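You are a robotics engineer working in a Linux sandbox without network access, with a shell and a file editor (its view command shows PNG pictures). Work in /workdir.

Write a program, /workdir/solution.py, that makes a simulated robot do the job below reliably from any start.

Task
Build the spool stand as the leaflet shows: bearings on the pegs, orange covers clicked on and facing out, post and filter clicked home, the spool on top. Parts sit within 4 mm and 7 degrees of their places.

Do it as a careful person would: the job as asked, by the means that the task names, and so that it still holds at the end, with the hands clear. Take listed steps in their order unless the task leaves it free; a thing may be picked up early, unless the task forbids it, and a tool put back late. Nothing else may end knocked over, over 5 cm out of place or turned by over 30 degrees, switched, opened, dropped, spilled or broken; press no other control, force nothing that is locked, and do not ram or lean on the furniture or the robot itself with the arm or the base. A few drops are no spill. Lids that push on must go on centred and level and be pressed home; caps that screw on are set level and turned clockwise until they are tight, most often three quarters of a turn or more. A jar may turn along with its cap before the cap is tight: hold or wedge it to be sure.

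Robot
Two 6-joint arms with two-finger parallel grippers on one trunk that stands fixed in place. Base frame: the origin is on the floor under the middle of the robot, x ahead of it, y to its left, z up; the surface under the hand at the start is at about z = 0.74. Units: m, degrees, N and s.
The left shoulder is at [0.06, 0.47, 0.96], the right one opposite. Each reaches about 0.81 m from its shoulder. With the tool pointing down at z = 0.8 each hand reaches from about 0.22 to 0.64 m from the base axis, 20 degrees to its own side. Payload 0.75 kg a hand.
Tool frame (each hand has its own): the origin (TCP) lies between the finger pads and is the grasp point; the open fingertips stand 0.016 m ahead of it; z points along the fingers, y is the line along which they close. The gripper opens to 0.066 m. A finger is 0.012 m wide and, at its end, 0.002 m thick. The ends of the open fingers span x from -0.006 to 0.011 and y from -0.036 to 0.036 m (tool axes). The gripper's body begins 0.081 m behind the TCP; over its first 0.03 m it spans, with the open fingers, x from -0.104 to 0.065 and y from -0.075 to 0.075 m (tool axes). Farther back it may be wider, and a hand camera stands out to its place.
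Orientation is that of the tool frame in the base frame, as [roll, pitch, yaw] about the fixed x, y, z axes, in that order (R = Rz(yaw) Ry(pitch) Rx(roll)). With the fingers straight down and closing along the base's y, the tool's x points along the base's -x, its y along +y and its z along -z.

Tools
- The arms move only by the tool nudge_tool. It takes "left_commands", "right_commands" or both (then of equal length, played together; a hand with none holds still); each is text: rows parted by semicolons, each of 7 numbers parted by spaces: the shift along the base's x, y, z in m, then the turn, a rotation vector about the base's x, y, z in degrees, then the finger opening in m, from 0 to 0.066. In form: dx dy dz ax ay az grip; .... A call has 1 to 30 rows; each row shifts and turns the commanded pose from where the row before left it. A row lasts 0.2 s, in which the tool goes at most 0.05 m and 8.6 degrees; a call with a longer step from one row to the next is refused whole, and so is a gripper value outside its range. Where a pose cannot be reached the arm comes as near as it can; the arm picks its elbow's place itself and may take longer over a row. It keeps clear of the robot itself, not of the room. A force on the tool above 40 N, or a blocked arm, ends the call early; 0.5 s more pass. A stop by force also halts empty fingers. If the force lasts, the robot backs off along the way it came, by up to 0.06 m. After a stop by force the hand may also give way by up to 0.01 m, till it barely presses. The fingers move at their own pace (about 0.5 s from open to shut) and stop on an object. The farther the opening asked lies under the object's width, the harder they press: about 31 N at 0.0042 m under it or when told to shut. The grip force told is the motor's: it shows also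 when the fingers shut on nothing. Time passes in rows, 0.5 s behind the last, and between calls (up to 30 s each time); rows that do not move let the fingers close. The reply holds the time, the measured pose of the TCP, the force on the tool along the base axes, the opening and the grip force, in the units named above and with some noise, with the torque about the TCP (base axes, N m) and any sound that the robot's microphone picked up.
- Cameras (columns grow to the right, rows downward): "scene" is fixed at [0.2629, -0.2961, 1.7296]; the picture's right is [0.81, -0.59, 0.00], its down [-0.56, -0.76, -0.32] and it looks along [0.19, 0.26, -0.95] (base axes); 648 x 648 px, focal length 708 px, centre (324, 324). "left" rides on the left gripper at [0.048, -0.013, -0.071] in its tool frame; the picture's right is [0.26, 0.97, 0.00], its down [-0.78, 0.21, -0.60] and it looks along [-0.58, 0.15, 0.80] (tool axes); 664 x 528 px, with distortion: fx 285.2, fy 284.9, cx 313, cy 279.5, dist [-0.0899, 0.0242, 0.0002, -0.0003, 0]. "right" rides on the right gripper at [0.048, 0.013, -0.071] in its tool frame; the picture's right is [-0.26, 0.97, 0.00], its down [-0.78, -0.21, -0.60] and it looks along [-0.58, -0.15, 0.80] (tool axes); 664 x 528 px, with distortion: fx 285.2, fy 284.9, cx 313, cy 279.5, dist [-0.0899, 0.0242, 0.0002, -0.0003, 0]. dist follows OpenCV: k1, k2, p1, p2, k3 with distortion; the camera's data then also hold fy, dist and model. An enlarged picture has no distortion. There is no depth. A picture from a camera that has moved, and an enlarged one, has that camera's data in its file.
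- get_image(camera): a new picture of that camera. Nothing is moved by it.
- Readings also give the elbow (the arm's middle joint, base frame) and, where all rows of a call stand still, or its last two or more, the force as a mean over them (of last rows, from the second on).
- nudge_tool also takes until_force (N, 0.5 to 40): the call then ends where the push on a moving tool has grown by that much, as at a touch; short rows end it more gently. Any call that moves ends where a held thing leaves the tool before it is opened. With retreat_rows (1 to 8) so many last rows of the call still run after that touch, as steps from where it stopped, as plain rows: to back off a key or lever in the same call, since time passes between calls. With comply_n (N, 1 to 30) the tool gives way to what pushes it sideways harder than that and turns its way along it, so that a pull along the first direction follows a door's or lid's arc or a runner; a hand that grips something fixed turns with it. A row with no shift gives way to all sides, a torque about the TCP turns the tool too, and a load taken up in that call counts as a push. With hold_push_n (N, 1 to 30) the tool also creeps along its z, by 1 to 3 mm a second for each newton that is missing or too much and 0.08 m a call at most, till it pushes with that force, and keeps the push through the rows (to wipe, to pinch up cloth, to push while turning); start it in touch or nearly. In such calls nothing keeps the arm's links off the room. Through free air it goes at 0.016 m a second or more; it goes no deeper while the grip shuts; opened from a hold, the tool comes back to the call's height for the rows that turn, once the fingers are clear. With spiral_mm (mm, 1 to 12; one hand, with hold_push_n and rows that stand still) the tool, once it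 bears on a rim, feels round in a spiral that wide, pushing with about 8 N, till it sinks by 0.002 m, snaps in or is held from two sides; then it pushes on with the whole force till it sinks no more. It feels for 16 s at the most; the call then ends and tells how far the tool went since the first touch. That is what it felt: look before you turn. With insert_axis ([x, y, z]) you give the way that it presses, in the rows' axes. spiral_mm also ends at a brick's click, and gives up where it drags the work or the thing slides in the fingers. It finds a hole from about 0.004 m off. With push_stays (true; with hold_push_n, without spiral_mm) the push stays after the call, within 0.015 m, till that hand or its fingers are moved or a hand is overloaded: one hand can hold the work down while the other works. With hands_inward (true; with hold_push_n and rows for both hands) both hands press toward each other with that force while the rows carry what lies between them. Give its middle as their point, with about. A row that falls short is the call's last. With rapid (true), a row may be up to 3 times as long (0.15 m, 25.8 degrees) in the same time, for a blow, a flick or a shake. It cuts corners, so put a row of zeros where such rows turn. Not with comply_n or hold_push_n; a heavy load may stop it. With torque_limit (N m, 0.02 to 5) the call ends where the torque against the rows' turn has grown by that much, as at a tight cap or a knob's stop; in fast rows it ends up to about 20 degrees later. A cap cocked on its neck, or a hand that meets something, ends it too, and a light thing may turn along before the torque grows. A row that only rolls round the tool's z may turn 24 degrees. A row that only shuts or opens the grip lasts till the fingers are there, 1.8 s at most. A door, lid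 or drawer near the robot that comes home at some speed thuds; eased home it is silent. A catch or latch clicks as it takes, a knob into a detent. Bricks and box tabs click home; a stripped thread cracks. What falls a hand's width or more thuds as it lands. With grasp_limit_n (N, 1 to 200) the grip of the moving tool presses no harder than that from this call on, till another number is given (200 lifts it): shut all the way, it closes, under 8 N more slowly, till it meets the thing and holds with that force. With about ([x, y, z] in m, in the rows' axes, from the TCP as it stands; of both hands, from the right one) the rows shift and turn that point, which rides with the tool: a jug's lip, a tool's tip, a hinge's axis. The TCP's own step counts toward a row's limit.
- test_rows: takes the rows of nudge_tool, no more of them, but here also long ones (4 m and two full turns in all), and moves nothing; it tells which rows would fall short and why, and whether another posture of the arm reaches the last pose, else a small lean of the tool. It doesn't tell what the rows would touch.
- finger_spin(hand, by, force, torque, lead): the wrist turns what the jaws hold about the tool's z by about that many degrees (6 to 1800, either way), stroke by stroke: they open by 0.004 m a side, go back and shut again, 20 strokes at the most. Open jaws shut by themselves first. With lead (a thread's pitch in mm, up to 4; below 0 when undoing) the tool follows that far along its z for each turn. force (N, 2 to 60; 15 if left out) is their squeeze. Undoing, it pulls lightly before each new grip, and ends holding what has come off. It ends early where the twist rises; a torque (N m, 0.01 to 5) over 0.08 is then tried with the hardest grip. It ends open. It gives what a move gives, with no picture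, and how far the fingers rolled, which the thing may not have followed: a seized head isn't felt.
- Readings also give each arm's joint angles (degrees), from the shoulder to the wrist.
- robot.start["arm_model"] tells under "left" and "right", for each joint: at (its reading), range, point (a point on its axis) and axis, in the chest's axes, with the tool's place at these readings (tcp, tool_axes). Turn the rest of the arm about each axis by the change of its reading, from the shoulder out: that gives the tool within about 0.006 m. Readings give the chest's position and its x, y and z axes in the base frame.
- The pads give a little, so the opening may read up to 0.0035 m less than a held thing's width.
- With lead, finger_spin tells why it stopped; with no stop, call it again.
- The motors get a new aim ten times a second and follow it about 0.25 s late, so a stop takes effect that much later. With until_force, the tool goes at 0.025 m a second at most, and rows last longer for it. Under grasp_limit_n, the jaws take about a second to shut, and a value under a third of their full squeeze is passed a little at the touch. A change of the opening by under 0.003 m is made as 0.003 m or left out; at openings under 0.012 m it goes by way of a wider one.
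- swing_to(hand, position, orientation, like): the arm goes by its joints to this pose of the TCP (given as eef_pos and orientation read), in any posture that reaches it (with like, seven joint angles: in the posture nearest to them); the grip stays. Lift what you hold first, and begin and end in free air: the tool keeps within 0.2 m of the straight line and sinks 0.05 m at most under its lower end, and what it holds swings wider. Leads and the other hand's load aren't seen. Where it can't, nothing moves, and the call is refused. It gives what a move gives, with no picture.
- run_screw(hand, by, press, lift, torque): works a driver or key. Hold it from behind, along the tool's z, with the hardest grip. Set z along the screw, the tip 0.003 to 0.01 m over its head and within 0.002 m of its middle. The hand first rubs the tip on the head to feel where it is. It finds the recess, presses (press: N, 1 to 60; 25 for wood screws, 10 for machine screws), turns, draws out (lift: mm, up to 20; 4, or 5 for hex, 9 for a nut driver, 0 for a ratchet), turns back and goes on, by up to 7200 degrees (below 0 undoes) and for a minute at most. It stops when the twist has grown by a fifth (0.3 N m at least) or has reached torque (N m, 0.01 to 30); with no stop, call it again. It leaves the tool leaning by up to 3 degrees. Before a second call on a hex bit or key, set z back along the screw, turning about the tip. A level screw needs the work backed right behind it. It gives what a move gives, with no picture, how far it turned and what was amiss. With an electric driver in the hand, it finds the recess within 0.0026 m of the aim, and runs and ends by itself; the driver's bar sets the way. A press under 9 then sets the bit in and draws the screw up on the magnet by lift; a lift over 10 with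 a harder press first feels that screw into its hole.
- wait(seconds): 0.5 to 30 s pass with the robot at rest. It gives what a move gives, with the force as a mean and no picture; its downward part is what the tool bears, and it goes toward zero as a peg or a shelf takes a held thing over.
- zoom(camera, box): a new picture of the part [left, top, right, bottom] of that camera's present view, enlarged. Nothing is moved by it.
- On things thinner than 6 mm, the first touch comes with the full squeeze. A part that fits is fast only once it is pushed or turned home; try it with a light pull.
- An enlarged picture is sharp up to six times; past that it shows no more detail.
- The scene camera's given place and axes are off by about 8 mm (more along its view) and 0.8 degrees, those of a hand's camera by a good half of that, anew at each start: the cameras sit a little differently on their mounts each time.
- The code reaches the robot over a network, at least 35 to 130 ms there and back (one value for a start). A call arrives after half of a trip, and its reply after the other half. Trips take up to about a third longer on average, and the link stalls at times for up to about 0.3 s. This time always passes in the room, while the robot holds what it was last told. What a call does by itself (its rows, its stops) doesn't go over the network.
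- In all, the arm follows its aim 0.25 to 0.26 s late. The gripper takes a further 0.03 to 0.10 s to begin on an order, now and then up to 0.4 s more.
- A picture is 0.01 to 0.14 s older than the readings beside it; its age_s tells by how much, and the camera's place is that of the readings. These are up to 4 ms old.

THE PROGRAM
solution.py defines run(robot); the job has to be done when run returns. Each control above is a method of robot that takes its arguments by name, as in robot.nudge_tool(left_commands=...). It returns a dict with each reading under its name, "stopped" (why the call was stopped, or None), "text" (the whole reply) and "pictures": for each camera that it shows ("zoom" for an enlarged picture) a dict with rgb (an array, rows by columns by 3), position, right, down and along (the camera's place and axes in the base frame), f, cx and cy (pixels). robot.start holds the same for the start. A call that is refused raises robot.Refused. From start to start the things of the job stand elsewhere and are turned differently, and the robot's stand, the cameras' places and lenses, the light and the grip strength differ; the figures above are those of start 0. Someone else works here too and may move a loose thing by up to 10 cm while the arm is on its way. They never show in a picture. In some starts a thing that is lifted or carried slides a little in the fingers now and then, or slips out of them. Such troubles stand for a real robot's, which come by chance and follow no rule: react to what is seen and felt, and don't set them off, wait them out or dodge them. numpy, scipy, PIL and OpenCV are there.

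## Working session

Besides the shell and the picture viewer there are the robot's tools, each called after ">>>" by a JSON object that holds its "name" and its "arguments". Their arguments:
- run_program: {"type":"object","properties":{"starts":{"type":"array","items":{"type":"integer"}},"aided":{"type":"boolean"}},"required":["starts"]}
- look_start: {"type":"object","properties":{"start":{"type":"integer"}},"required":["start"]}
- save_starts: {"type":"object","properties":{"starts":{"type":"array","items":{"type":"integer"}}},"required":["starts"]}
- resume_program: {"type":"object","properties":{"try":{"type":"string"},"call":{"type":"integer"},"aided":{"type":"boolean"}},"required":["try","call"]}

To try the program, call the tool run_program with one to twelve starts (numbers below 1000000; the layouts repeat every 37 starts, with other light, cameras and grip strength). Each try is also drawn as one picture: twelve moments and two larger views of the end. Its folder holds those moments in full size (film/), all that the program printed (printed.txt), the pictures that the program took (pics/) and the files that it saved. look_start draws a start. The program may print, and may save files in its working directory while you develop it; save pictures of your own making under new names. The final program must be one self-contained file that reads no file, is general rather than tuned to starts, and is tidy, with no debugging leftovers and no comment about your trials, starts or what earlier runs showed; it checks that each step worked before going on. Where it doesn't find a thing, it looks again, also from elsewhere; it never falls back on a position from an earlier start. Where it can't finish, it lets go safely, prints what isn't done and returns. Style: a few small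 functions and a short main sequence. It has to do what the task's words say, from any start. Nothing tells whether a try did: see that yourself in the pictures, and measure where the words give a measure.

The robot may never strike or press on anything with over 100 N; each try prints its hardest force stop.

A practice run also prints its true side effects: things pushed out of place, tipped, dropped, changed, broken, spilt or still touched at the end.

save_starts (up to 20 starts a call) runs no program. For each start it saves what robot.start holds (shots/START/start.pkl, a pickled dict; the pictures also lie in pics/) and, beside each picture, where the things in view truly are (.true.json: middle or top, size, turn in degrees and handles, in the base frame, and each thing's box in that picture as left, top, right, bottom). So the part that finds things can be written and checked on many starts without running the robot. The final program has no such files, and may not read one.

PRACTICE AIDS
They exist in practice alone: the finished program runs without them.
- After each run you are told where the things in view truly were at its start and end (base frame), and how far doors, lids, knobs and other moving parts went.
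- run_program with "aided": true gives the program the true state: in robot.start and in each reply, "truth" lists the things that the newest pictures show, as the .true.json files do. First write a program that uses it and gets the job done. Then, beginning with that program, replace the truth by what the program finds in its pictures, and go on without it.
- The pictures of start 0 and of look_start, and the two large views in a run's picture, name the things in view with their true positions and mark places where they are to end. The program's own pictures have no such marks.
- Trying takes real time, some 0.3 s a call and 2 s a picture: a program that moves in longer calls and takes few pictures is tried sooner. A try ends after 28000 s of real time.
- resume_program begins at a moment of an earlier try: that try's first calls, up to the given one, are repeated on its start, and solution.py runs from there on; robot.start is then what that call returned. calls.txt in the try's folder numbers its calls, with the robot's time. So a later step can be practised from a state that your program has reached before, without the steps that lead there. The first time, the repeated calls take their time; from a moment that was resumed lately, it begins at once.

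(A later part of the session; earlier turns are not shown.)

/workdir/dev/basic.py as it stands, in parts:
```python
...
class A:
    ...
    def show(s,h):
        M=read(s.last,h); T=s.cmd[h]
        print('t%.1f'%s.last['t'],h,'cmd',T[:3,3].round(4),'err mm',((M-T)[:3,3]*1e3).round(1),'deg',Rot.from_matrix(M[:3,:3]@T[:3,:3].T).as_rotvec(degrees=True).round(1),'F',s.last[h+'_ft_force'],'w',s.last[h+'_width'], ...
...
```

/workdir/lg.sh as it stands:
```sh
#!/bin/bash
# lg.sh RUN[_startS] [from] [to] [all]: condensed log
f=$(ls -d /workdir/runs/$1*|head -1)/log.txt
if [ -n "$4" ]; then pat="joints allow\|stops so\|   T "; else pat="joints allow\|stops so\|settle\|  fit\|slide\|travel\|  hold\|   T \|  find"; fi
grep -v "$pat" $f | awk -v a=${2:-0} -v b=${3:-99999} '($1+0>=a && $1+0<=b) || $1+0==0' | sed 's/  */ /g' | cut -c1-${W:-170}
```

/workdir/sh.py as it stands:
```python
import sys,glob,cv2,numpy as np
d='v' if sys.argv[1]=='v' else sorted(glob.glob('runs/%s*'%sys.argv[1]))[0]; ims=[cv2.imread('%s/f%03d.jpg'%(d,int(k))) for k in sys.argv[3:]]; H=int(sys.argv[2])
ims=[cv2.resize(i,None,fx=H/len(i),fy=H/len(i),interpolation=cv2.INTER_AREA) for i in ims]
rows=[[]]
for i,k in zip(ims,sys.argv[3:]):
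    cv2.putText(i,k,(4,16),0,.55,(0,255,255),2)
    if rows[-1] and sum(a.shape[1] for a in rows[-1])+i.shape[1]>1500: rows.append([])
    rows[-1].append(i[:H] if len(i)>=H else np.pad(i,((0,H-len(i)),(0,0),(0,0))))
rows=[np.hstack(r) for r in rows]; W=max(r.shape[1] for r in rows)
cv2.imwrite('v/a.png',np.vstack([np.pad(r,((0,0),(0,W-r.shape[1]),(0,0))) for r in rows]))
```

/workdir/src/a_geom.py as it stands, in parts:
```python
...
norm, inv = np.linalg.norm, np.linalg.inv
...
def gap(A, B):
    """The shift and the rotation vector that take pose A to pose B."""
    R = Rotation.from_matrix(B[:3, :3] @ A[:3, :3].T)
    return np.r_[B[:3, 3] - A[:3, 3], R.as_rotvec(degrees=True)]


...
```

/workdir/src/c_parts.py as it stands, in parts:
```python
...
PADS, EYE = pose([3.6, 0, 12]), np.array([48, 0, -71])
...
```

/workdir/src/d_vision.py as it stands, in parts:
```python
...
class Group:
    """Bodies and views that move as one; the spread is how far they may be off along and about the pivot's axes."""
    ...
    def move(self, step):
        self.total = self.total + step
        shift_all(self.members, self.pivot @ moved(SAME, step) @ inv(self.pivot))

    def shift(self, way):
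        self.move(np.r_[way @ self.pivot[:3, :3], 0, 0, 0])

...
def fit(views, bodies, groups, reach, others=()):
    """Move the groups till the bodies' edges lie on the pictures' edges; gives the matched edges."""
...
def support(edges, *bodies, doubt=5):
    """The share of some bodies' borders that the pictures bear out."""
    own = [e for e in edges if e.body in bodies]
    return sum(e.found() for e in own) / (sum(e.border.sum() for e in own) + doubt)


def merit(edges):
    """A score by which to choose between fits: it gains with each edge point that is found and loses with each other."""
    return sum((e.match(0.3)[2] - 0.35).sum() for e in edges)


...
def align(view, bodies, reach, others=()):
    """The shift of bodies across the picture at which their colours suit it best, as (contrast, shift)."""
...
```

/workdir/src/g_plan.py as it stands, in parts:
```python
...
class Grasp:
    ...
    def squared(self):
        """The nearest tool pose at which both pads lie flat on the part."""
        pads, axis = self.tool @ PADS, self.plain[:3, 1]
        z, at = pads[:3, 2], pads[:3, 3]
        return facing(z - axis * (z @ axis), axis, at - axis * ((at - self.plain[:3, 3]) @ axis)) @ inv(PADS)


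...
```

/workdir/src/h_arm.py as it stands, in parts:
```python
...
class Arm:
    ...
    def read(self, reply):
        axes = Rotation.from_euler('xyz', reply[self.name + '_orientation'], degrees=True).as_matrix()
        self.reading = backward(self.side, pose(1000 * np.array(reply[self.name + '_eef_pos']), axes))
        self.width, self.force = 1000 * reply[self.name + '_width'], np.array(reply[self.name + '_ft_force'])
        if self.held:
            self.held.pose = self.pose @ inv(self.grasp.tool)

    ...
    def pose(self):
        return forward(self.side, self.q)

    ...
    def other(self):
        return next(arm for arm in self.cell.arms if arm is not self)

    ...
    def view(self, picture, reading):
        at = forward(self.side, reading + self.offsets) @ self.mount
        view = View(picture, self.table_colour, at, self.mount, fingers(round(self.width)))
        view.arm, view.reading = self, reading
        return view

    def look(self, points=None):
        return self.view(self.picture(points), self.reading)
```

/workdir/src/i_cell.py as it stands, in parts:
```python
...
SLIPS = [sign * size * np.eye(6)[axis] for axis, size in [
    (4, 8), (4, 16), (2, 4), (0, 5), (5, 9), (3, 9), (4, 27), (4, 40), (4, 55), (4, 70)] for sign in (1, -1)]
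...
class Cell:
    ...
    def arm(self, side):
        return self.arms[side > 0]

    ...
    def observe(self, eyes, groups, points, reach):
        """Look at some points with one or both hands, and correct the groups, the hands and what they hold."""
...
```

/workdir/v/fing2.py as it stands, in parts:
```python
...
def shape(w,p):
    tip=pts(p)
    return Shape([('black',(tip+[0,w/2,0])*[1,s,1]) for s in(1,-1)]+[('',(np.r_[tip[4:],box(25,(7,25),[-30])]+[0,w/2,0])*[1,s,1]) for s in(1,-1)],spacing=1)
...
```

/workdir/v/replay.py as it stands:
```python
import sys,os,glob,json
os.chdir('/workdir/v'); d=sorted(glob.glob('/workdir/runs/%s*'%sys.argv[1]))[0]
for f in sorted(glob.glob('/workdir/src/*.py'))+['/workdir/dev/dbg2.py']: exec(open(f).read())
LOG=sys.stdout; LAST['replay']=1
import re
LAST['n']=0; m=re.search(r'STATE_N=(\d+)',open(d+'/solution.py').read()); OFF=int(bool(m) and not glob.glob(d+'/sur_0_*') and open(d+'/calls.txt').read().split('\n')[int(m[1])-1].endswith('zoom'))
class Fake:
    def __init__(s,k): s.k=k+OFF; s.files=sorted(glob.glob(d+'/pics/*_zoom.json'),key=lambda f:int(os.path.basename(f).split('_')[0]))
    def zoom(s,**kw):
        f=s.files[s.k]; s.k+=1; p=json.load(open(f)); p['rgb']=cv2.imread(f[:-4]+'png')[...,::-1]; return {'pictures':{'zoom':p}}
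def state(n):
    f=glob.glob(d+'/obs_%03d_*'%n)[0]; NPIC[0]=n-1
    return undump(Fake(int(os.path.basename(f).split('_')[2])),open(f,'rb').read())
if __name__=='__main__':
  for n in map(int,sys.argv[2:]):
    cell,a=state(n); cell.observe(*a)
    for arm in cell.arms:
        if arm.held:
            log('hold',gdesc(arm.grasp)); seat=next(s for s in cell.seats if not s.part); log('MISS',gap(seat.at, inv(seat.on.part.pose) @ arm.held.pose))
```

```bash
cd /workdir && cp -r src old/src_i1; for s in 76 51 60; do echo == $s; grep -a -B1 "TROUBLE" runs/047_start$s/log.txt | grep -av "^--" | sed 's/  */ /g' | cut -c1-150; done; grep -a "route filter\|recognise filter" runs/047_start76/log.txt | sed 's/  */ /g' | cut -c1-170
```

```text
== 76
 139 74 > stopped in row 5 (left hand): the held thing left the tool; the commanded pose is now the measured one
 139 74 TROUBLE the left arm fell short: stopped in row 5 (left hand): the held thing left the tool; the commanded pose is now the measured one < send
 142 74 slide right [ 287. -399.1 1084.6] miss [ 3.6 1.9 -4.5 -0.2 0.9 0.1] F [-5.8 -1.9 -6.9]
 143 74 TROUBLE the frame has slipped in the left hand < send < send
 213 91 fit f045 fra 0.57 fin 0.71 fin 0.80 fra[ 1.2 0.1 -1.7 -0. -2.2 0. ] R[-1. 0.8 0.7 0.3 -1.1 -0.2] L[ 1.3 0.7 -0.2 -0.8 -0.1 0.9]
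 213 91 TROUBLE the frame is not where it was < approach < take
 255 94 fit f049 fra 0.59 fin 0.81 fin 0.73 fra[ 1.1 0.2 -1.8 -1. -1.6 1.6] R[-0.9 0.4 0.7 0.4 -1. -0.3] L[ 0.9 0.7 0.1 -1. -0.3 0.7]
 255 94 TROUBLE the frame is not where it was < approach < take
1041 253 fit f226 fil 0.38 fil[-0.2 0.4 0.5 -0.2 -1.2 -0. ] R[ 1.2 -0.7 0.1 0.1 0.2 0. ] L[ 0.7 0.7 0.9 -0.1 -0. 0. ]
1041 253 TROUBLE the filter is not where it was < approach < take
1080 255 fit f229 fil 0.49 fil[ 0.2 0. -0.6 -0.1 -2.5 -0.2] R[-1.8 -1.8 -0.3 0. -0.2 0. ] L[-1.2 -1.7 -1.5 0.1 -0.3 0. ]
1080 255 TROUBLE the filter is not where it was < approach < take
1119 258 fit f232 fil 0.57 fil[-0.3 0.4 0.1 0. -1.7 0. ] R[-3. -2.4 -1.3 0.2 -0.3 -0.1] L[-1.8 -3.3 -1.6 0.3 -0.1 0. ]
1119 258 TROUBLE the filter is not where it was < approach < take
== 51
 706 221 fit f165 cov 0.02 cov[-1.5 -1.8 0.2 -0.2 0.1 -3.3] L[ 0.1 0.1 1.1 -0. 0.3 -0. ]
 706 221 TROUBLE the cover is not where it was < approach < take
1130 302 settle right None miss [ 0.4 0.8 3. 0.8 -0.4 0.3] F [-9.4 -3.8 -0.2]
1130 302 TROUBLE the spool does not go in < start_in < g
== 60
 80 143 > stopped in row 13 (left hand): the held thing left the tool; the commanded pose is now the measured one
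 80 143 TROUBLE the left arm fell short: stopped in row 13 (left hand): the held thing left the tool; the commanded pose is now the measured one < sen
 83 143 slide right [ 286.6 -401.2 1084.1] miss [ 2. 1.3 -0. 0.1 -0.2 0.2] F [ 0.1 -0.6 -4.6]
 84 143 TROUBLE the frame has slipped in the left hand < send < send
 201 166 fit f040 fra 0.17 fra[ 8.5 9.6 -0. -0. -0. 1.7] L[-8.6 -0.3 -3.5 0.6 -1.8 0.1]
 201 166 TROUBLE the frame is not where it was < approach < drag
 531 225 > stopped in row 3 (left hand): the held thing left the tool; the commanded pose is now the measured one
 531 225 TROUBLE the left arm fell short: stopped in row 3 (left hand): the held thing left the tool; the commanded pose is now the measured one < sen
 534 225 slide right [ 285.4 -400.5 1083.7] miss [ 1.9 3.1 -1. 0. 0.2 0.1] F [-5.8 -1.4 -5.8]
 535 225 TROUBLE the cover has slipped in the left hand < send < send
 35 42 recognise filter [ 399. -515. 751.] -> 0.78 [ 399. -515. 751.] up [-1. 0. 0.] x [-0. 0.]
 998 249 route filter 8.1 1 at [-10. 0. 20.] z [1. 0. 0.] y [ 0. -1. 0.] w 25 tw 0 => at [0. 6.1 0.3] z [-0. -0.3 1. ] y [ 1. -0. 0.] w 22 tw 0
1009 251 route filter 7.3 1 at [-9.4 -0.5 20.2] z [ 1. -0. -0.] y [-0. -1. 0.] w 25 tw 0 => at [0. 6.1 0.3] z [-0. -0.3 1. ] y [ 1. -0. 0.] w 22 tw 0
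1032 252 route filter 4.2 -1 at [-0.3 6.3 -1.8] z [-0. -0.5 0.9] y [1. 0. 0.] w 22 tw 0 => at [ 0. 0.4 36.4] z [-0. -0.3 -1. ] y [ 1. -0. 0.] w 22 tw 0
1071 255 route filter 4.2 -1 at [-0.3 6.3 -2.1] z [-0. -0.5 0.9] y [1. 0. 0.] w 22 tw 0 => at [ 0.9 -0. 34.2] z [ 0.3 -0. -1. ] y [0. 1. 0.] w 25 tw 0
1111 257 route filter 4.6 -1 at [-0.3 6.3 -1.9] z [-0. -0.5 0.9] y [1. 0. 0.] w 22 tw 0 => at [ 6.1 -0. 32.3] z [-0.3 0. -1. ] y [0. 1. 0.] w 25 tw 0
1171 266 recognise filter [561. 135. 751.] -> 0.52 [560. 135. 753.] up [0. 1. 0.1] x [1. 0.2]
1171 267 route filter 7.0 -1 at [ 0. 13.5 9.1] z [-0. -1. 0.3] y [ 1. -0. 0.] w 22 tw 0 => at [-1.9 0. 34.1] z [ 0.5 -0. -0.9] y [0. 1. 0.] w 25 tw 0
1182 268 route filter 5.3 -1 at [-0.5 13.4 10.1] z [ 0. -1. 0.2] y [ 1. 0. -0.] w 22 tw 0 => at [-1.9 0. 34.1] z [ 0.5 -0. -0.9] y [0. 1. 0.] w 25 tw 0
1204 269 route filter 1.4 1 at [-2.2 0.2 35.3] z [ 0.5 0. -0.9] y [-0. 1. -0.] w 25 tw 0 => None
```

```bash
cd /workdir && python3 sh.py 047_start76 300 44 45 225 226 229 232; W=170 ./lg.sh 047_start51 1010 1050 all | cut -c1-200
```

```text
1011 282 fit f231 bas 0.88 spo 0.67 fin 0.35 fra 0.65 fra 0.38 bea 0.23 bea 0.65 cov 0.94 bea 0.71 cov 0.85 fin 0.83 fra[ 0.1 0.8 1.5 1.4 0.1 -0.7] fra[ 0. 0.2 1.1 1.9 0.
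1011 282 MISS [-0.7 -0.9 3.7 -0.3 0.3 0. ] tilt 90 0
1013 282 settle right None miss [ 0.6 -0.1 1.6 -0.1 -0. -0.2] F [9.1 4.7 2.6]
1015 283 fit f232 bas 0.88 spo 0.72 fin 0.05 fra 0.39 fra 0.33 bea 0.71 bea 0.56 cov 0.94 bea 0.68 cov 0.85 fin 0.83 fra[-0.2 0.9 1.2 2.3 -0. -0.6] fra[ 0.6 0.5 0.8 0.5 0
1015 283 MISS [ 0.3 -0.6 2.7 -0.2 -0.2 -0.2] tilt 90 0
1017 283 settle right None miss [-0.9 1.3 1.4 0.2 -0.1 -0.2] F [16.2 8.4 6.6]
1019 284 fit f233 bas 0.89 spo 0.67 fin 0.05 fra 0.53 fra 0.32 bea 0.23 bea 0.59 cov 0.92 bea 0.68 cov 0.75 fin 0.86 fra[-0. 0.8 1.4 1.6 0. -0.6] fra[-0.1 0.1 1. 1.1 0.3 
1019 284 MISS [-0.5 2.1 1.8 0.9 -0.1 -0.3] tilt 90 0
1025 284 settle right None miss [-0.4 0.4 -1.8 -0.1 -0.3 -0.4] F [13.6 6.4 -4.8]
1027 285 fit f234 bas 0.86 spo 0.69 fin 0.05 fra 0.41 fra 0.33 bea 0.21 bea 0.61 cov 0.96 bea 0.72 cov 0.84 fin 0.86 fra[ 0. 0.9 1.3 1.5 0. -0.6] fra[ 0.5 0.4 1.1 1.7 0.3
1027 285 MISS [-0.5 -0.1 2.8 -0.9 -0.2 -0.3] tilt 90 0
1029 285 settle right None miss [ 0.8 1.1 2.2 0.1 -0.3 -0.3] F [4. 1.7 2.7]
1031 286 fit f235 bas 0.86 spo 0.73 fin 0.08 fra 0.41 fra 0.37 bea 0.76 cov 0.97 bea 0.71 cov 0.72 fin 0.85 fra[ 0.1 1. 1. 2. -0.2 -0.8] fra[ 0.4 0.2 -0.1 -2.1 0. -0.3] R
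1031 286 MISS [ 2.4 2.3 3. 0.5 -1.6 0.2] tilt 88 0
1032 286 slide right [ 527.8 -165.6 929.7] miss [-0.8 -0.9 -0.2 0.2 -0.2 0. ] F [-19.3 -9.7 -5.2]
1032 286 settle right None miss [-0.6 -0.7 -0.2 0.2 -0.2 0. ] F [-19.3 -9.7 -5.2]
1034 287 fit f236 bas 0.87 spo 0.74 fin 0.49 fra 0.65 fra 0.40 bea 0.22 bea 0.72 cov 0.96 bea 0.59 cov 0.83 fin 0.92 fra[-0. 0.9 1.3 1.5 0. -0.6] fra[-0. 0.2 1.4 2.5 0.4 
1034 287 MISS [-2.1 -3.1 5.7 -1.4 1. 0. ] tilt 91 0
1035 287 slide right [ 527.7 -165.3 929.4] miss [ 0.3 -0.1 -4. -0.4 0.2 0.3] F [23.9 11.8 -3.6]
1038 287 settle right None miss [ 0.4 -0. -1. -0.1 0. -0.1] F [ 0.9 0.5 -5.2]
1040 288 fit f237 bas 0.88 spo 0.75 fin 0.13 fra 0.39 fra 0.34 bea 0.67 bea 0.56 cov 0.95 bea 0.72 cov 0.82 fin 0.86 fra[ 0. 0.8 1.3 1.6 0. -0.7] fra[-0.1 0.2 1.3 1.9 0.3
1040 288 MISS [ 0.8 0.9 6.2 0.2 -0. -0.3] tilt 90 0
1046 288 settle right None miss [-0.1 0.5 1.2 -0.1 0. -0.1] F [-5.3 -2.6 -0.7]
1048 289 fit f238 bas 0.89 spo 0.76 fin 0.46 fra 0.37 fra 0.34 bea 0.33 bea 0.57 cov 0.93 bea 0.70 cov 0.85 fin 0.93 fra[-0.1 0.8 1.3 1.6 0. -0.5] fra[ 0.1 0.3 1.4 2.3 0.
1048 289 MISS [ 0.1 -0.6 5.4 -0.6 0.1 -0. ] tilt 90 0
1050 289 settle right None miss [ 0.9 1. 2.5 -0.2 -0. -0.1] F [-6.3 -3.4 0.9]
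```

View /workdir/v/a.png

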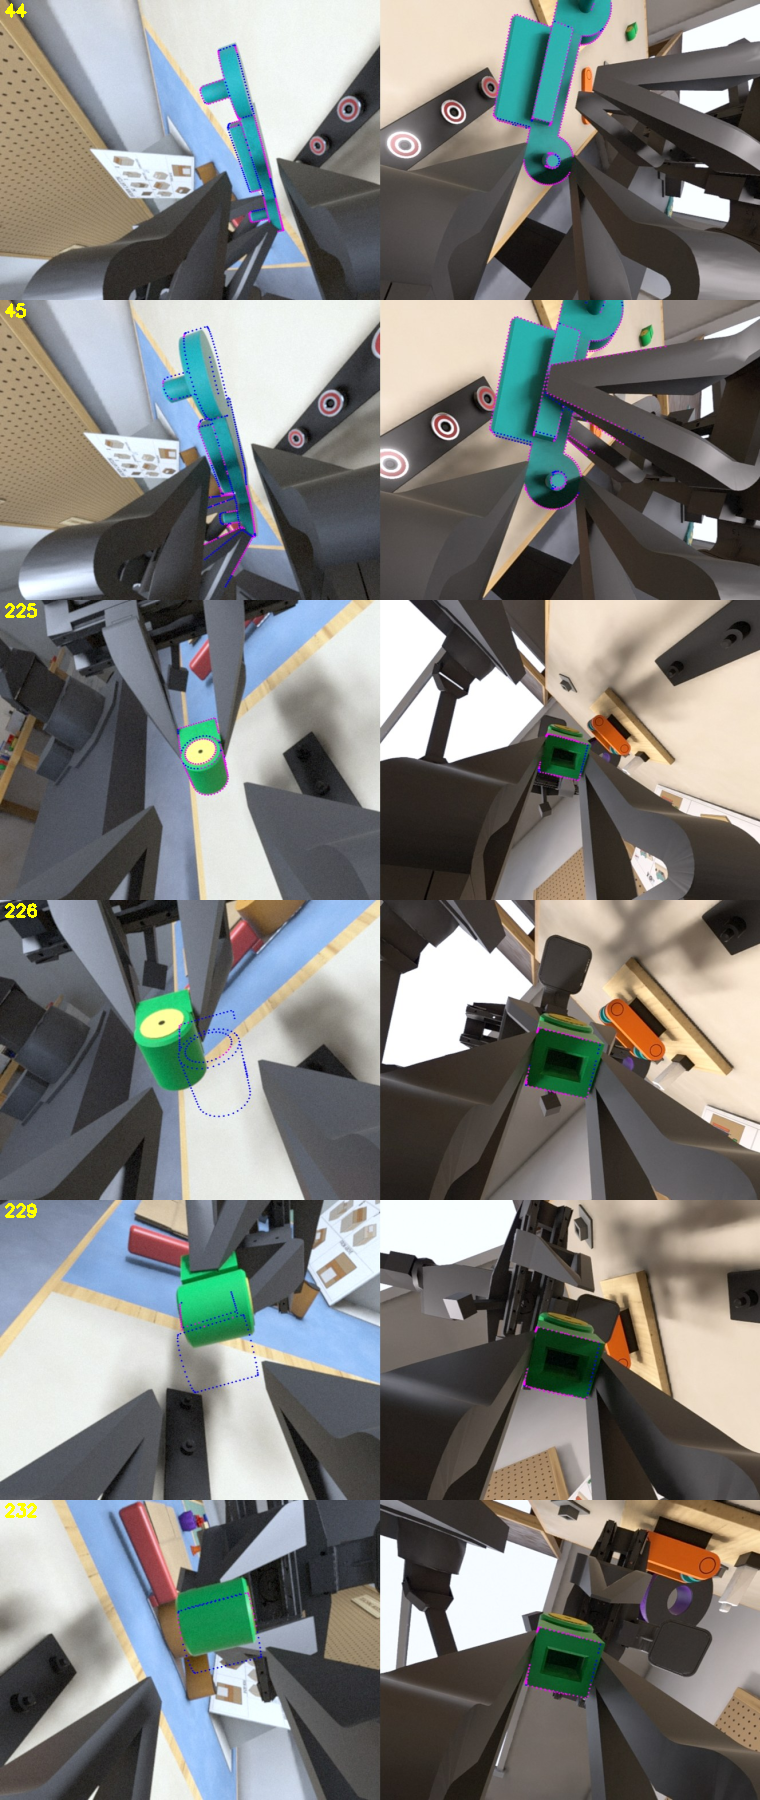

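```bash
cd /workdir && W=200 ./lg.sh 047_start76 1012 1041 all | grep -v "grip left 66"; W=200 ./lg.sh 047_start76 200 213 all; grep -a "offsets" runs/047_start76/log.txt; W=200 ./lg.sh 047_start51 1000 1216 | grep "MISS\|route" | cut -c1-60 | awk '{printf "%s | ",$0}' | sed 's/tilt [0-9]* [0-9]*//g; s/[0-9]* [0-9]* MISS//g'; grep -a "travel right" runs/047_start51/log.txt | awk '$1>990 && $1<1010 || $1>1160 && $1<1180' | cut -c1-170
```

```text
1012 251 travel left [400.2 77.4 931.9] miss [-0.2 0.6 1. 0.1 0.1 0. ] q [36. 20. 98. 53. 45. 2.]
1014 251 fit f221 fil 0.91 fil[-0. -0.2 -0.2 -0.3 -1. -0.1] L[-0.2 0.1 -1.5 -0.2 0.4 0.2] R[ 1.4 0.6 -0.1 -0.2 0.2 -0.4]
1015 251 slide left [398.9 56.2 911.3] miss [-0.6 -0.4 1. -0.1 -0. -0.2] F [-7.5 7.5 2.4]
1016 251 settle left None miss [-0.5 -0.1 0.8 0. 0.1 -0.1] F [ 0.3 -0.9 -1.2]
1018 251 fit f222 fil 0.87
1019 251 slide left [399.9 40.1 895.1] miss [ 0.2 -0.1 1.3 -0. 0.1 -0. ] F [-7.3 7. 2.7]
1022 251 settle left None miss [-0.1 0.2 -0. 0.6 -0.3 -0.1] F [ 4. -3.6 -1.5]
1024 252 fit f223 fil 0.61 fin 0.82 fin 0.45 fil[ 0.5 -0.1 -1.6 -0.5 -1.4 -0. ] L[-0.3 -0.8 1.2 -0.3 -0.1 -0.1] R[-1.2 0. 0.8 -0. 0.3 0.1]
1026 252 settle left None miss [ 0.4 -0.5 0.7 -1.1 -0.1 -0.2] F [ 1.6 -3.3 -1.9]
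1027 252 grip left 0 21.1 F [-3.2 0.9 0.4]
1028 252 grip right 37 37.1 F [2.1 2. 1.3]
1029 252 slide right [399.1 -10.6 918.9] miss [ 1.8 -1.9 -1.4 0.1 -0.2 -0. ] F [10.4 10.2 -5.7]
1031 252 travel right [ 290. -400. 1040.] miss [-0.1 -0.8 -2.2 0.2 0.1 -0.3] q [ 17. -24. 118. -1. 83. 18.]
1032 252 fit f224 fil 0.77 fil[ -4.1 0.3 2.4 -0. -15.3 -0.3]
1032 252 hold left at [-0.3 6.3 -1.8] z [-0. -0.5 0.9] y [1. 0. 0.] w 22 tw 0
1032 252 route filter 4.2 -1 at [-0.3 6.3 -1.8] z [-0. -0.5 0.9] y [1. 0. 0.] w 22 tw 0 => at [ 0. 0.4 36.4] z [-0. -0.3 -1. ] y [ 1. -0. 0.] w 22 tw 0
1033 253 travel left [400. 49.3 890.3] miss [-0.4 2. -1.8 0.4 0.1 0.2] q [ 32. 37. 97. 89. 62. -98.]
1034 253 travel right [409.6 -33.4 904.1] miss [-0.4 0.7 2.2 0.2 -0.3 0.2] q [33. 38. 91. 87. 62. 87.]
1036 253 fit f225 fil 0.84 R[ 3.9 0.2 -3.6 -0.7 -6.1 0.2] L[ 5.3 -0.2 0.2 -0.6 7.2 -0.4]
1037 253 slide right [397.6 -5.7 883.9] miss [ 0.8 0.3 1.9 0.1 0.1 -0.3] F [2.2 2. 3.6]
1039 253 settle right None miss [ 0.3 0. 0.8 0.1 -0.1 -0.1] F [-0.3 -0.8 -1.6]
1041 253 fit f226 fil 0.38 fil[-0.2 0.4 0.5 -0.2 -1.2 -0. ] R[ 1.2 -0.7 0.1 0.1 0.2 0. ] L[ 0.7 0.7 0.9 -0.1 -0. 0. ]
1041 253 TROUBLE the filter is not where it was < approach < take
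 200 89 slide left [542.7 22. 777.2] miss [-1.7 1.4 -5.7 0.2 0.3 -0. ] F [ 17.9 -14.3 -8.9]
 201 90 slide left [541. 23.4 806.5] miss [-0.1 -1.3 0.3 -0.2 -0. -0.1] F [ 8.7 -6.5 -7.6]
 202 90 fit f042 fra 0.91 fra[-0.4 0.2 0.1 -0.3 1. -0.4]
 202 90 hold left at [49.2 -0.2 17.1] z [-0.5 -0. -0.9] y [ 0. 1. -0.] w 28 tw 0
 202 90 route frame 4.0 -1 at [49.2 -0.2 17.1] z [-0.5 -0. -0.9] y [ 0. 1. -0.] w 28 tw 0 => at [3.6 5. 7.6] z [-0. -1. 0.] y [ 0. 0. -1.] w 15 tw 0
 203 90 travel left [387.5 49.8 889. ] miss [-0.2 0.4 -1.1 -0.1 0.5 -0.1] q [ 39. 26. 103. 76. 39. 123.]
 204 90 travel right [381.7 -13.9 920.9] miss [ 0.5 1.2 2.9 -0.1 -0. -0.2] q [ 61. 21. 103. -71. 18. -16.]
 206 90 fit f043 fra 0.96 R[-1.5 0.7 -0.6 0.1 0.5 -0.4] L[ 1.7 -0.6 0.1 0.2 -0.3 -0.7]
 207 90 slide right [400.7 -0.6 903.6] miss [ 1.2 -0.5 1.6 0.2 -0.1 0.1] F [-6.7 -9.4 2.9]
 208 90 settle right None miss [-0.9 0. 0. 0.2 0.6 0.4] F [-2.7 -1.6 -1.4]
 210 90 fit f044 fra 0.77 R[ 0.5 -0.2 -0.4 -1.1 0.2 0.1] L[-0.5 -0.4 -0.1 1.1 0. 0.3]
 211 90 slide right [413.9 11. 889.1] miss [ 0. -0.1 0.4 0.1 0.1 0.1] F [-5.5 -8.1 5.4]
 211 90 settle right None miss [ 0. -0.1 0.4 0.1 0.1 0.1] F [-5.5 -8.1 5.4]
 213 91 fit f045 fra 0.57 fin 0.71 fin 0.80 fra[ 1.2 0.1 -1.7 -0. -2.2 0. ] R[-1. 0.8 0.7 0.3 -1.1 -0.2] L[ 1.3 0.7 -0.2 -0.8 -0.1 0.9]
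 213 91 TROUBLE the frame is not where it was < approach < take
  24    14 offsets [-0.2 -0.3 -0.1 -1.5  1.1 -1.2] [ 0.1 -0.5 -0.1  1.1 -1.  -1.9]
 [-0.9 2. 1.5 -0.3 0.7 -0.2]  |  [-0.7 -0.9 3.7 -0.3 0.3 0. ]  |  [ 0.3 -0.6 2.7 -0.2 -0.2 -0.2]  |  [-0.5 2.1 1.8 0.9 -0.1 -0.3]  |  [-0.5 -0.1 2.8 -0.9 -0.2 -0.3]  |  [ 2.4 2.3 3. 0.5 -1.6 0.2]  |  [-2.1 -3.1 5.7 -1.4 1. 0. ]  |  [ 0.8 0.9 6.2 0.2 -0. -0.3]  |  [ 0.1 -0.6 5.4 -0.6 0.1 -0. ]  |  [ 1.1 1.9 5. 0.6 -0.1 -0.3]  |  [-1. 3.8 5.4 -0.6 0.1 -0.3]  |  [-0.7 -0.9 4.2 0.3 0.1 -0.1]  |  [ 1.5 -1.5 5.1 -1.2 -0.4 -0.3]  |  [-1. -0.5 5.7 0.1 0.7 -0. ]  |  [ 1.9 0.2 4.1 1.6 -0.3 0.8]  |  [-1.7 0.3 3.1 -0.5 0.6 -0.7]  |  [ 0.5 -1.9 4.8 -0.5 -0.2 -0.2]  |  [ 2.8 2.4 6.9 1.7 -1.3 -0.1]  |  [-1.9 -2.6 6.9 -1.9 1.4 0.1]  |  [-1. 0.6 6.3 0.3 0. -0.2]  |  [ 1.1 0.3 5.7 1.3 -0.9 1.2]  | 1161 308 route spool 0.9 1 at [-3.6 62.7 -0.1] z [ 0.3 -0.9  |  [ 1.5 -1.2 9.9 0.1 0.3 0.1]  |  [-0.7 -0.8 5.6 0.5 0.2 0.1]  |  [-0.5 -0.7 5.7 0.8 0.1 0. ]  |  [-0. 0.3 4.6 -0.3 -0.2 0. ]  |  [ 1.3 0.6 4. -0.8 -0.4 -0.1]  |  [ 1.3 0.6 4. -0.6 -0.3 -0.1]  |  [ 2.1 0.6 4. -0.7 -0.3 -0.2]  |  [-0.2 -0.8 3.2 -0.5 0.3 -0.2]  |  [-0.1 -0.1 0.9 0. 0.2 0.3]  |  [-0.4 -0.3 0.3 -0.4 0.3 0.3]  |  [-0.5 0.1 0.2 -0.6 -0. 0.3]  | 1161   303  travel right [ 290. -400. 1040.] miss [-0.9 -0.7 -1.4 -0.1  0.  -0.1] q [ 18. -24. 118.  -1.  83.  18.]
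1162   308  travel right [ 527.6 -169.2  979.6] miss [ 0.5 -0.6  0.4 -0.   0.7 -0.2] q [ 26.  39.  48.  19.  88. -74.]
```

```bash
cd /workdir && python3 sh.py 047_start76 560 45 49; python3 - <<'E'
import sys,glob
sys.argv=['x','047_start76']
exec(open('/workdir/v/replay.py').read().split("if __name__")[0])
cell,a=state(224); arm=a[0][0]; view=arm.look(a[2]); part=arm.held; part.pose=first=arm.pose@inv(arm.grasp.squared())
group=Group([part],arm.pose@PADS,[2,.3,2,.7,6,.7]); NPIC[0]=900
for start in [np.zeros(6),*SLIPS[:8]]:
    part.pose,group.total=first,np.zeros(6); group.move(start); group.shift(align(view,[part],4,[])[1]); e=fit([view],[part],[group],2,[])
    print('%.1f'%merit(e),e[0].count,end=' '); show(e,[group],'')
E
```

```text
17.0 99    0     0   fit f901  fil 0.73 fil[-0.8 0.3 0.9 0.2 -3.  0.2]
15.9 155    0     0   fit f902  fil 0.70 fil[-0.8 0.4 1.9 0.4 1.8 -0. ]
19.0 90    0     0   fit f903  fil 0.67 fil[ -3.7  0.3  2.1  0.1 -14.5 -0.4]
-5.1 149    0     0   fit f904  fil 0.47 fil[-0.1 0.4 1.7 0.1 5.8 -0.1]
30.1 97    0     0   fit f905  fil 0.82 fil[ -4.  0.2  2.3  0. -15.1 -0.3]
16.5 96    0     0   fit f906  fil 0.71 fil[-0.6 0.3 0.9 0.1 -3.1 0.2]
16.7 101    0     0   fit f907  fil 0.69 fil[-0.9 0.3 0.7 0.1 -3.1 0.2]
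17.5 100    0     0   fit f908  fil 0.71 fil[-0.9 0.3 0.8 0.2 -3.  0.3]
16.3 96    0     0   fit f909  fil 0.71 fil[-0.7 0.3 0.9 0.2 -3.  0.3]
```

View /workdir/v/a.png

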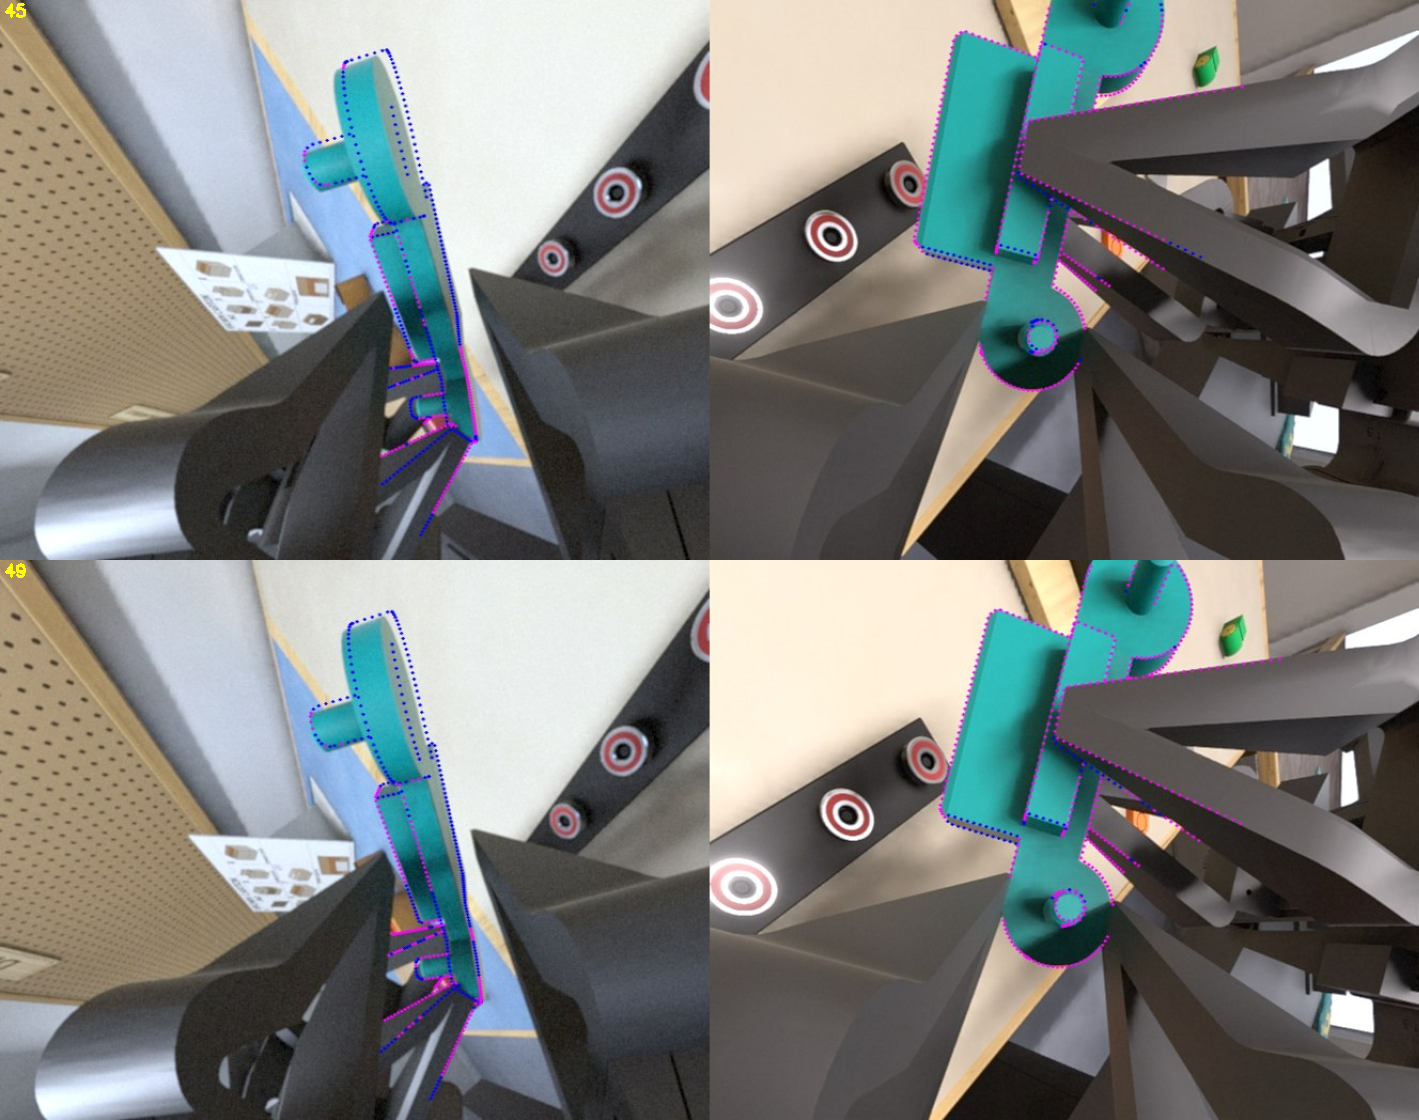

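```bash
cd /workdir && cat > v/t47.py <<'E'
import sys,glob,re
sys.argv=['x','047_start76']
exec(open('/workdir/v/replay.py').read().split("if __name__")[0]); LOG=open('/dev/null','w'); rows=[]
for d in sorted(glob.glob('/workdir/runs/04[67]_*')):
    if not glob.glob(d+'/pics/*_zoom.json'): continue
    for f in sorted(glob.glob(d+'/obs_*')):
        n=int(os.path.basename(f)[4:7]); cell,a=state(n); arm=a[0][0]
        if arm.held or a[1] and cell.base.part in a[1][0].members: continue
        part=a[1][0].members[0] if a[1] else arm.other.held
        before=inv(arm.pose)@part.pose; P=[x.pose for x in a[0]]
        try: E=cell.observe(*a)
        except IndexError: continue
        rows.append((support([e for e in E if e.view.arm is arm],part),max(norm(gap(p,x.pose)[3:]) for p,x in zip(P,a[0])),d[14:],n,part.shape.name,len(a[0]),a[3]))
print(len(rows))
for r in sorted(rows)[:36]: print('%.2f %.1f'%r[:2],*r[2:])
print()
for r in sorted(rows,key=lambda r:-r[1])[:14]: print('%.2f %.1f'%r[:2],*r[2:])
E
python3 v/t47.py
```

```text
1029
0.00 0.0 046_start39 13 frame 1 18
0.00 0.2 046_start53 159 cover 1 18
0.02 0.3 047_start51 165 cover 1 5
0.04 1.6 046_start38 13 frame 1 18
0.08 0.2 047_start76 226 filter 2 5
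0.16 0.3 047_start76 229 filter 2 5
0.17 1.9 047_start60 40 frame 1 18
0.18 0.4 047_start81 19 frame 2 2
0.19 0.4 047_start76 232 filter 2 5
0.23 1.0 046_start45 38 frame 2 5
0.23 1.1 047_start48 99 cover 1 18
0.25 2.1 047_start46 160 cover 1 18
0.29 1.2 047_start76 49 frame 2 2
0.31 1.2 047_start76 45 frame 2 2
0.35 1.6 046_start38 41 frame 2 2
0.44 1.0 046_start9 19 frame 2 2
0.47 1.4 047_start81 18 frame 2 5
0.49 1.6 047_start76 56 frame 2 5
0.50 0.8 047_start48 38 frame 2 2
0.51 0.0 046_start45 200 filter 1 2
0.54 0.5 046_start13 19 frame 2 2
0.56 0.6 047_start46 19 frame 2 2
0.57 4.5 046_start45 37 frame 2 18
0.57 1.3 047_start76 48 frame 2 5
0.58 0.7 046_start53 17 frame 2 18
0.59 1.1 047_start76 44 frame 2 5
0.60 0.8 046_start38 200 filter 1 5
0.60 0.9 046_start9 37 frame 2 5
0.62 0.3 047_start76 223 filter 2 2
0.63 1.0 046_start9 38 frame 2 2
0.63 0.5 047_start60 130 bearing 2 18
0.64 3.2 046_start9 36 frame 2 18
0.64 5.2 046_start38 199 filter 1 18
0.65 1.0 047_start48 37 frame 2 5
0.66 0.9 046_start53 42 frame 2 2
0.66 1.3 046_start53 18 frame 2 5

0.86 7.5 047_start76 231 filter 2 18
0.88 7.4 047_start76 234 filter 1 18
0.86 7.2 047_start76 225 filter 2 18
0.78 7.2 047_start76 228 filter 2 18
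0.79 6.6 046_start45 40 frame 2 18
0.64 5.2 046_start38 199 filter 1 18
0.57 4.5 046_start45 37 frame 2 18
0.87 3.4 046_start45 198 filter 1 18
0.64 3.2 046_start9 36 frame 2 18
0.71 2.8 046_start45 17 frame 2 18
0.74 2.7 047_start76 57 frame 2 2
0.86 2.5 047_start78 38 frame 2 18
0.86 2.3 046_start45 202 filter 2 18
0.82 2.2 047_start81 17 frame 2 18
```

```bash
cd /workdir && python3 sh.py 047_start81 440 17 18 19; grep -a "f01[6-9]" runs/047_start81/log.txt | sed 's/  */ /g'; grep -a "route frame" runs/047_start81/log.txt | head -2| sed 's/  */ /g'; W=200 ./lg.sh 047_start81 58 82 all | grep -v "fit\|route"
```

```text
 59 59 fit f016 fra 0.93
 65 60 fit f017 fra 0.89 R[ 0.5 0.2 -1.3 -1.7 1.4 0.2] L[-1.3 0.5 -0.2 0.1 -1.7 -1.2]
 69 60 fit f018 fra 0.71 R[ 3. 0.3 0. -1. 0.2 -0.8] L[-0. 3. -0.4 -0.9 -1. 0.2]
 75 61 fit f019 fra 0.54 fin 0.05 fin 0.14 R[ 0.1 1.5 0.7 -0.1 0. 0.4] L[ 0.7 0.1 -1.5 0.3 0. -0. ]
 47 59 route frame 5.6 -1 at [ 0. -27.6 20.5] z [ 0. -0. -1.] y [1. 0. 0.] w 50 tw 0 => at [3.6 5. 7.6] z [-0. -1. 0.] y [ 0. 0. -1.] w 15 tw 0
 59 59 route frame 3.9 -1 at [ 0.1 -28. 20. ] z [-0. -0. -1.] y [ 1. 0. -0.] w 50 tw 0 => at [3.6 5. 7.6] z [-0. -1. 0.] y [ 0. 0. -1.] w 15 tw 0
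 58 59 slide left [400.5 116.6 814.6] miss [-0.7 0.3 -1.5 0.2 0.2 -0.1] F [-0.5 -0.6 -7.9]
 59 59 hold left at [ 0.1 -28. 20. ] z [-0. -0. -1.] y [ 1. 0. -0.] w 50 tw 0
 61 59 travel left [408.4 43.8 882.8] miss [ 0.6 -0. 0.4 -0.3 -0.2 -0.4] q [36. 39. 76. 50. 65. 78.]
 63 59 travel right [376.5 -15.5 933. ] miss [ 0.6 0.9 3.3 0.3 -0.2 -0. ] q [ 52. 19. 101. 29. 18. -127.]
 66 60 slide right [386.1 2.4 911.5] miss [ 1.3 -0.3 1. -0.1 -0.1 -0.1] F [-6.8 -5.9 3.5]
 67 60 settle right None miss [ 0.2 -1. 0. -0.4 0.5 -0.2] F [ 1.3 0.6 -2.3]
 70 60 slide right [389.5 18.4 896. ] miss [-0.9 0.2 1.2 0.2 0.2 0.1] F [-4.8 -7.4 3.5]
 73 60 settle right None miss [-0.1 1.4 -0. 0.5 -0.2 0.1] F [ 2.6 1.8 -1.8]
 75 61 TROUBLE the frame is not where it was < approach < take
 76 61 grip right 27.3 27.0 F [ 2.2 2.3 -0.8]
 77 61 grip right 27.3 27.0 F [ 1.5 1.7 -1.3]
 78 61 slide right [375.5 -11.3 924.3] miss [ 0.7 -0.8 -0.3 -0.4 -0.2 -0.1] F [ 6.7 8.2 -6.4]
 79 61 grip left 0 48.8 F [-12.6 9.2 1.5]
 80 61 slide left [406.5 46.7 924.5] miss [ 0.2 0.6 -1.6 0.3 0.1 0.6] F [ 0.1 -0.6 -7.9]
 81 61 hold left at [ 0. -27.8 20. ] z [-0. -0. -1.] y [ 1. 0. -0.] w 50 tw 0
 82 61 travel left [ 290. 400. 1040.] miss [-0.7 -0.7 -0.2 0.1 0.3 -0.1] q [ 18. -24. 118. -1. 84. 18.]
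```

View /workdir/v/a.png

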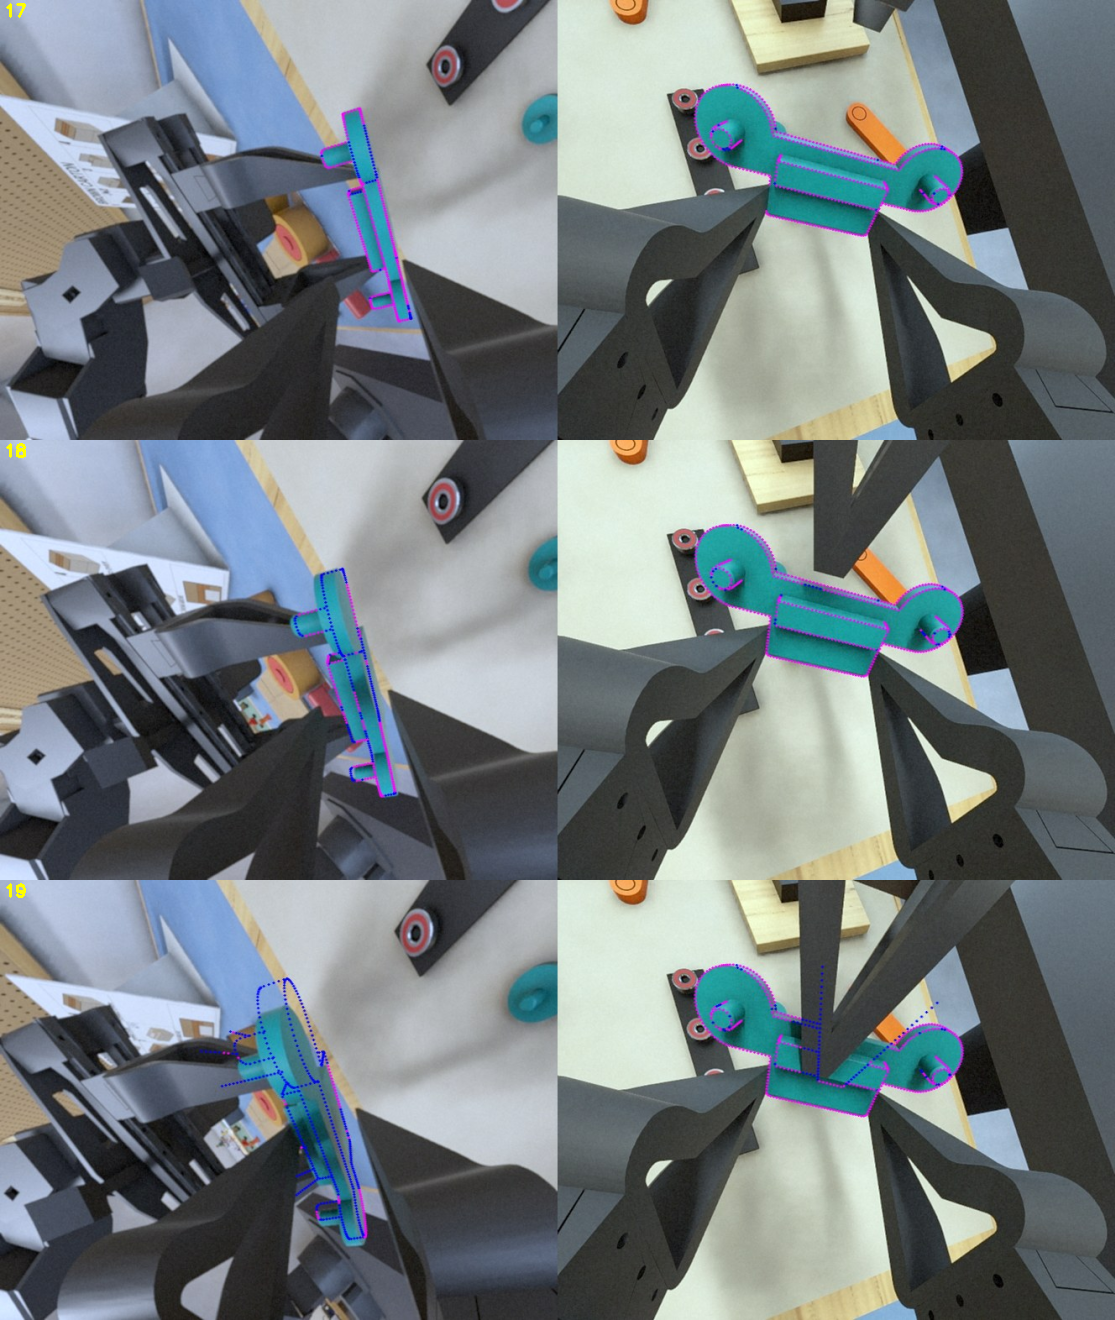

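```bash
cd /workdir && cat v/reg.py v/regcmp.py; for d in runs/04[67]_*; do echo -n "${d#runs/}:$(ls $d/obs_* 2>/dev/null | wc -l) "; done
```

```text
# reg.py SRC OUT stride RUNS...: replay sampled observes
import sys,os,glob,json,re
src,out,stride=sys.argv[1:4]; runs=sys.argv[4:]
os.chdir('/workdir/v')
for f in sorted(glob.glob('/workdir/%s/*.py'%src)): exec(open(f).read())
h=open('/workdir/dev/dbg2.py').read(); h=h[:h.index("wrap(None, 'recognise'")]; exec(h)
LOG=open(os.devnull,'w'); LAST['replay']=1; LAST['n']=0
def show(*a): pass
class Fake:
    def __init__(s,d,k): s.k=k; s.files=sorted(glob.glob(d+'/pics/*_zoom.json'),key=lambda f:int(os.path.basename(f).split('_')[0]))
    def zoom(s,**kw):
        f=s.files[s.k]; s.k+=1; p=json.load(open(f)); p['rgb']=cv2.imread(f[:-4]+'png')[...,::-1]; return {'pictures':{'zoom':p}}
res={}
for r in runs:
    r,*ns=r.split(':'); d=glob.glob('/workdir/runs/%s'%r)[0]; fs=sorted(glob.glob(d+'/obs_*'))
    fs=[f for f in fs if os.path.basename(f).split('_')[1].lstrip('0') in ns[0].split(',')] if ns else fs[::int(stride)]
    for f in fs:
        cell,a=undump(Fake(d,int(os.path.basename(f).split('_')[2])),open(f,'rb').read()); t=time.process_time()
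        edges=cell.observe(*a); held=[arm for arm in a[0] if arm.held]
        res[r,os.path.basename(f).split('_')[1]]=dict(t=time.process_time()-t,reach=a[3],sup=[(getattr(e.body.shape,'name','fin')[:3],e.view.arm.name[0],round(support([e],e.body),2)) for e in edges if not held or e.body is held[0].held],
            tool=held[0].grasp.tool if held else SAME, rel=inv(cell.base.part.pose)@a[0][0].pose)
pickle.dump(res,open(out,'wb'))
import sys,pickle,glob
exec(open('/workdir/src/a_geom.py').read()); np.set_printoptions(suppress=True,precision=1,linewidth=220)
A,B=[pickle.load(open('/workdir/v/'+f,'rb')) for f in sys.argv[1:3]]
print(len(A),'time',sum(a['t'] for a in A.values()),sum(a['t'] for a in B.values()))
for k in A:
    a,b=A[k],B[k]; d=gap(a['tool'],b['tool']); e=gap(a['rel'],b['rel'])
    if norm(d)>2 or norm(e)>2.5 or len(sys.argv)>3: print(k[0][-7:],k[1],a['reach'],'tool %.1f %.1f'%(norm(d[:3]),norm(d[3:])),'rel %.1f'%norm(e),' '.join('%s%s%.2f'%s for s in a['sup'][:4]),'|',' '.join('%s%s%.2f'%s for s in b['sup'][:4]))
046_start11:210 046_start13:206 046_start14:0 046_start23:240 046_start38:223 046_start39:121 046_start41:0 046_start44:0 046_start45:222 046_start47:223 046_start53:220 046_start9:211 047_start46:211 047_start48:230 047_start51:250 047_start60:226 047_start76:249 047_start78:228 047_start81:229 
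```

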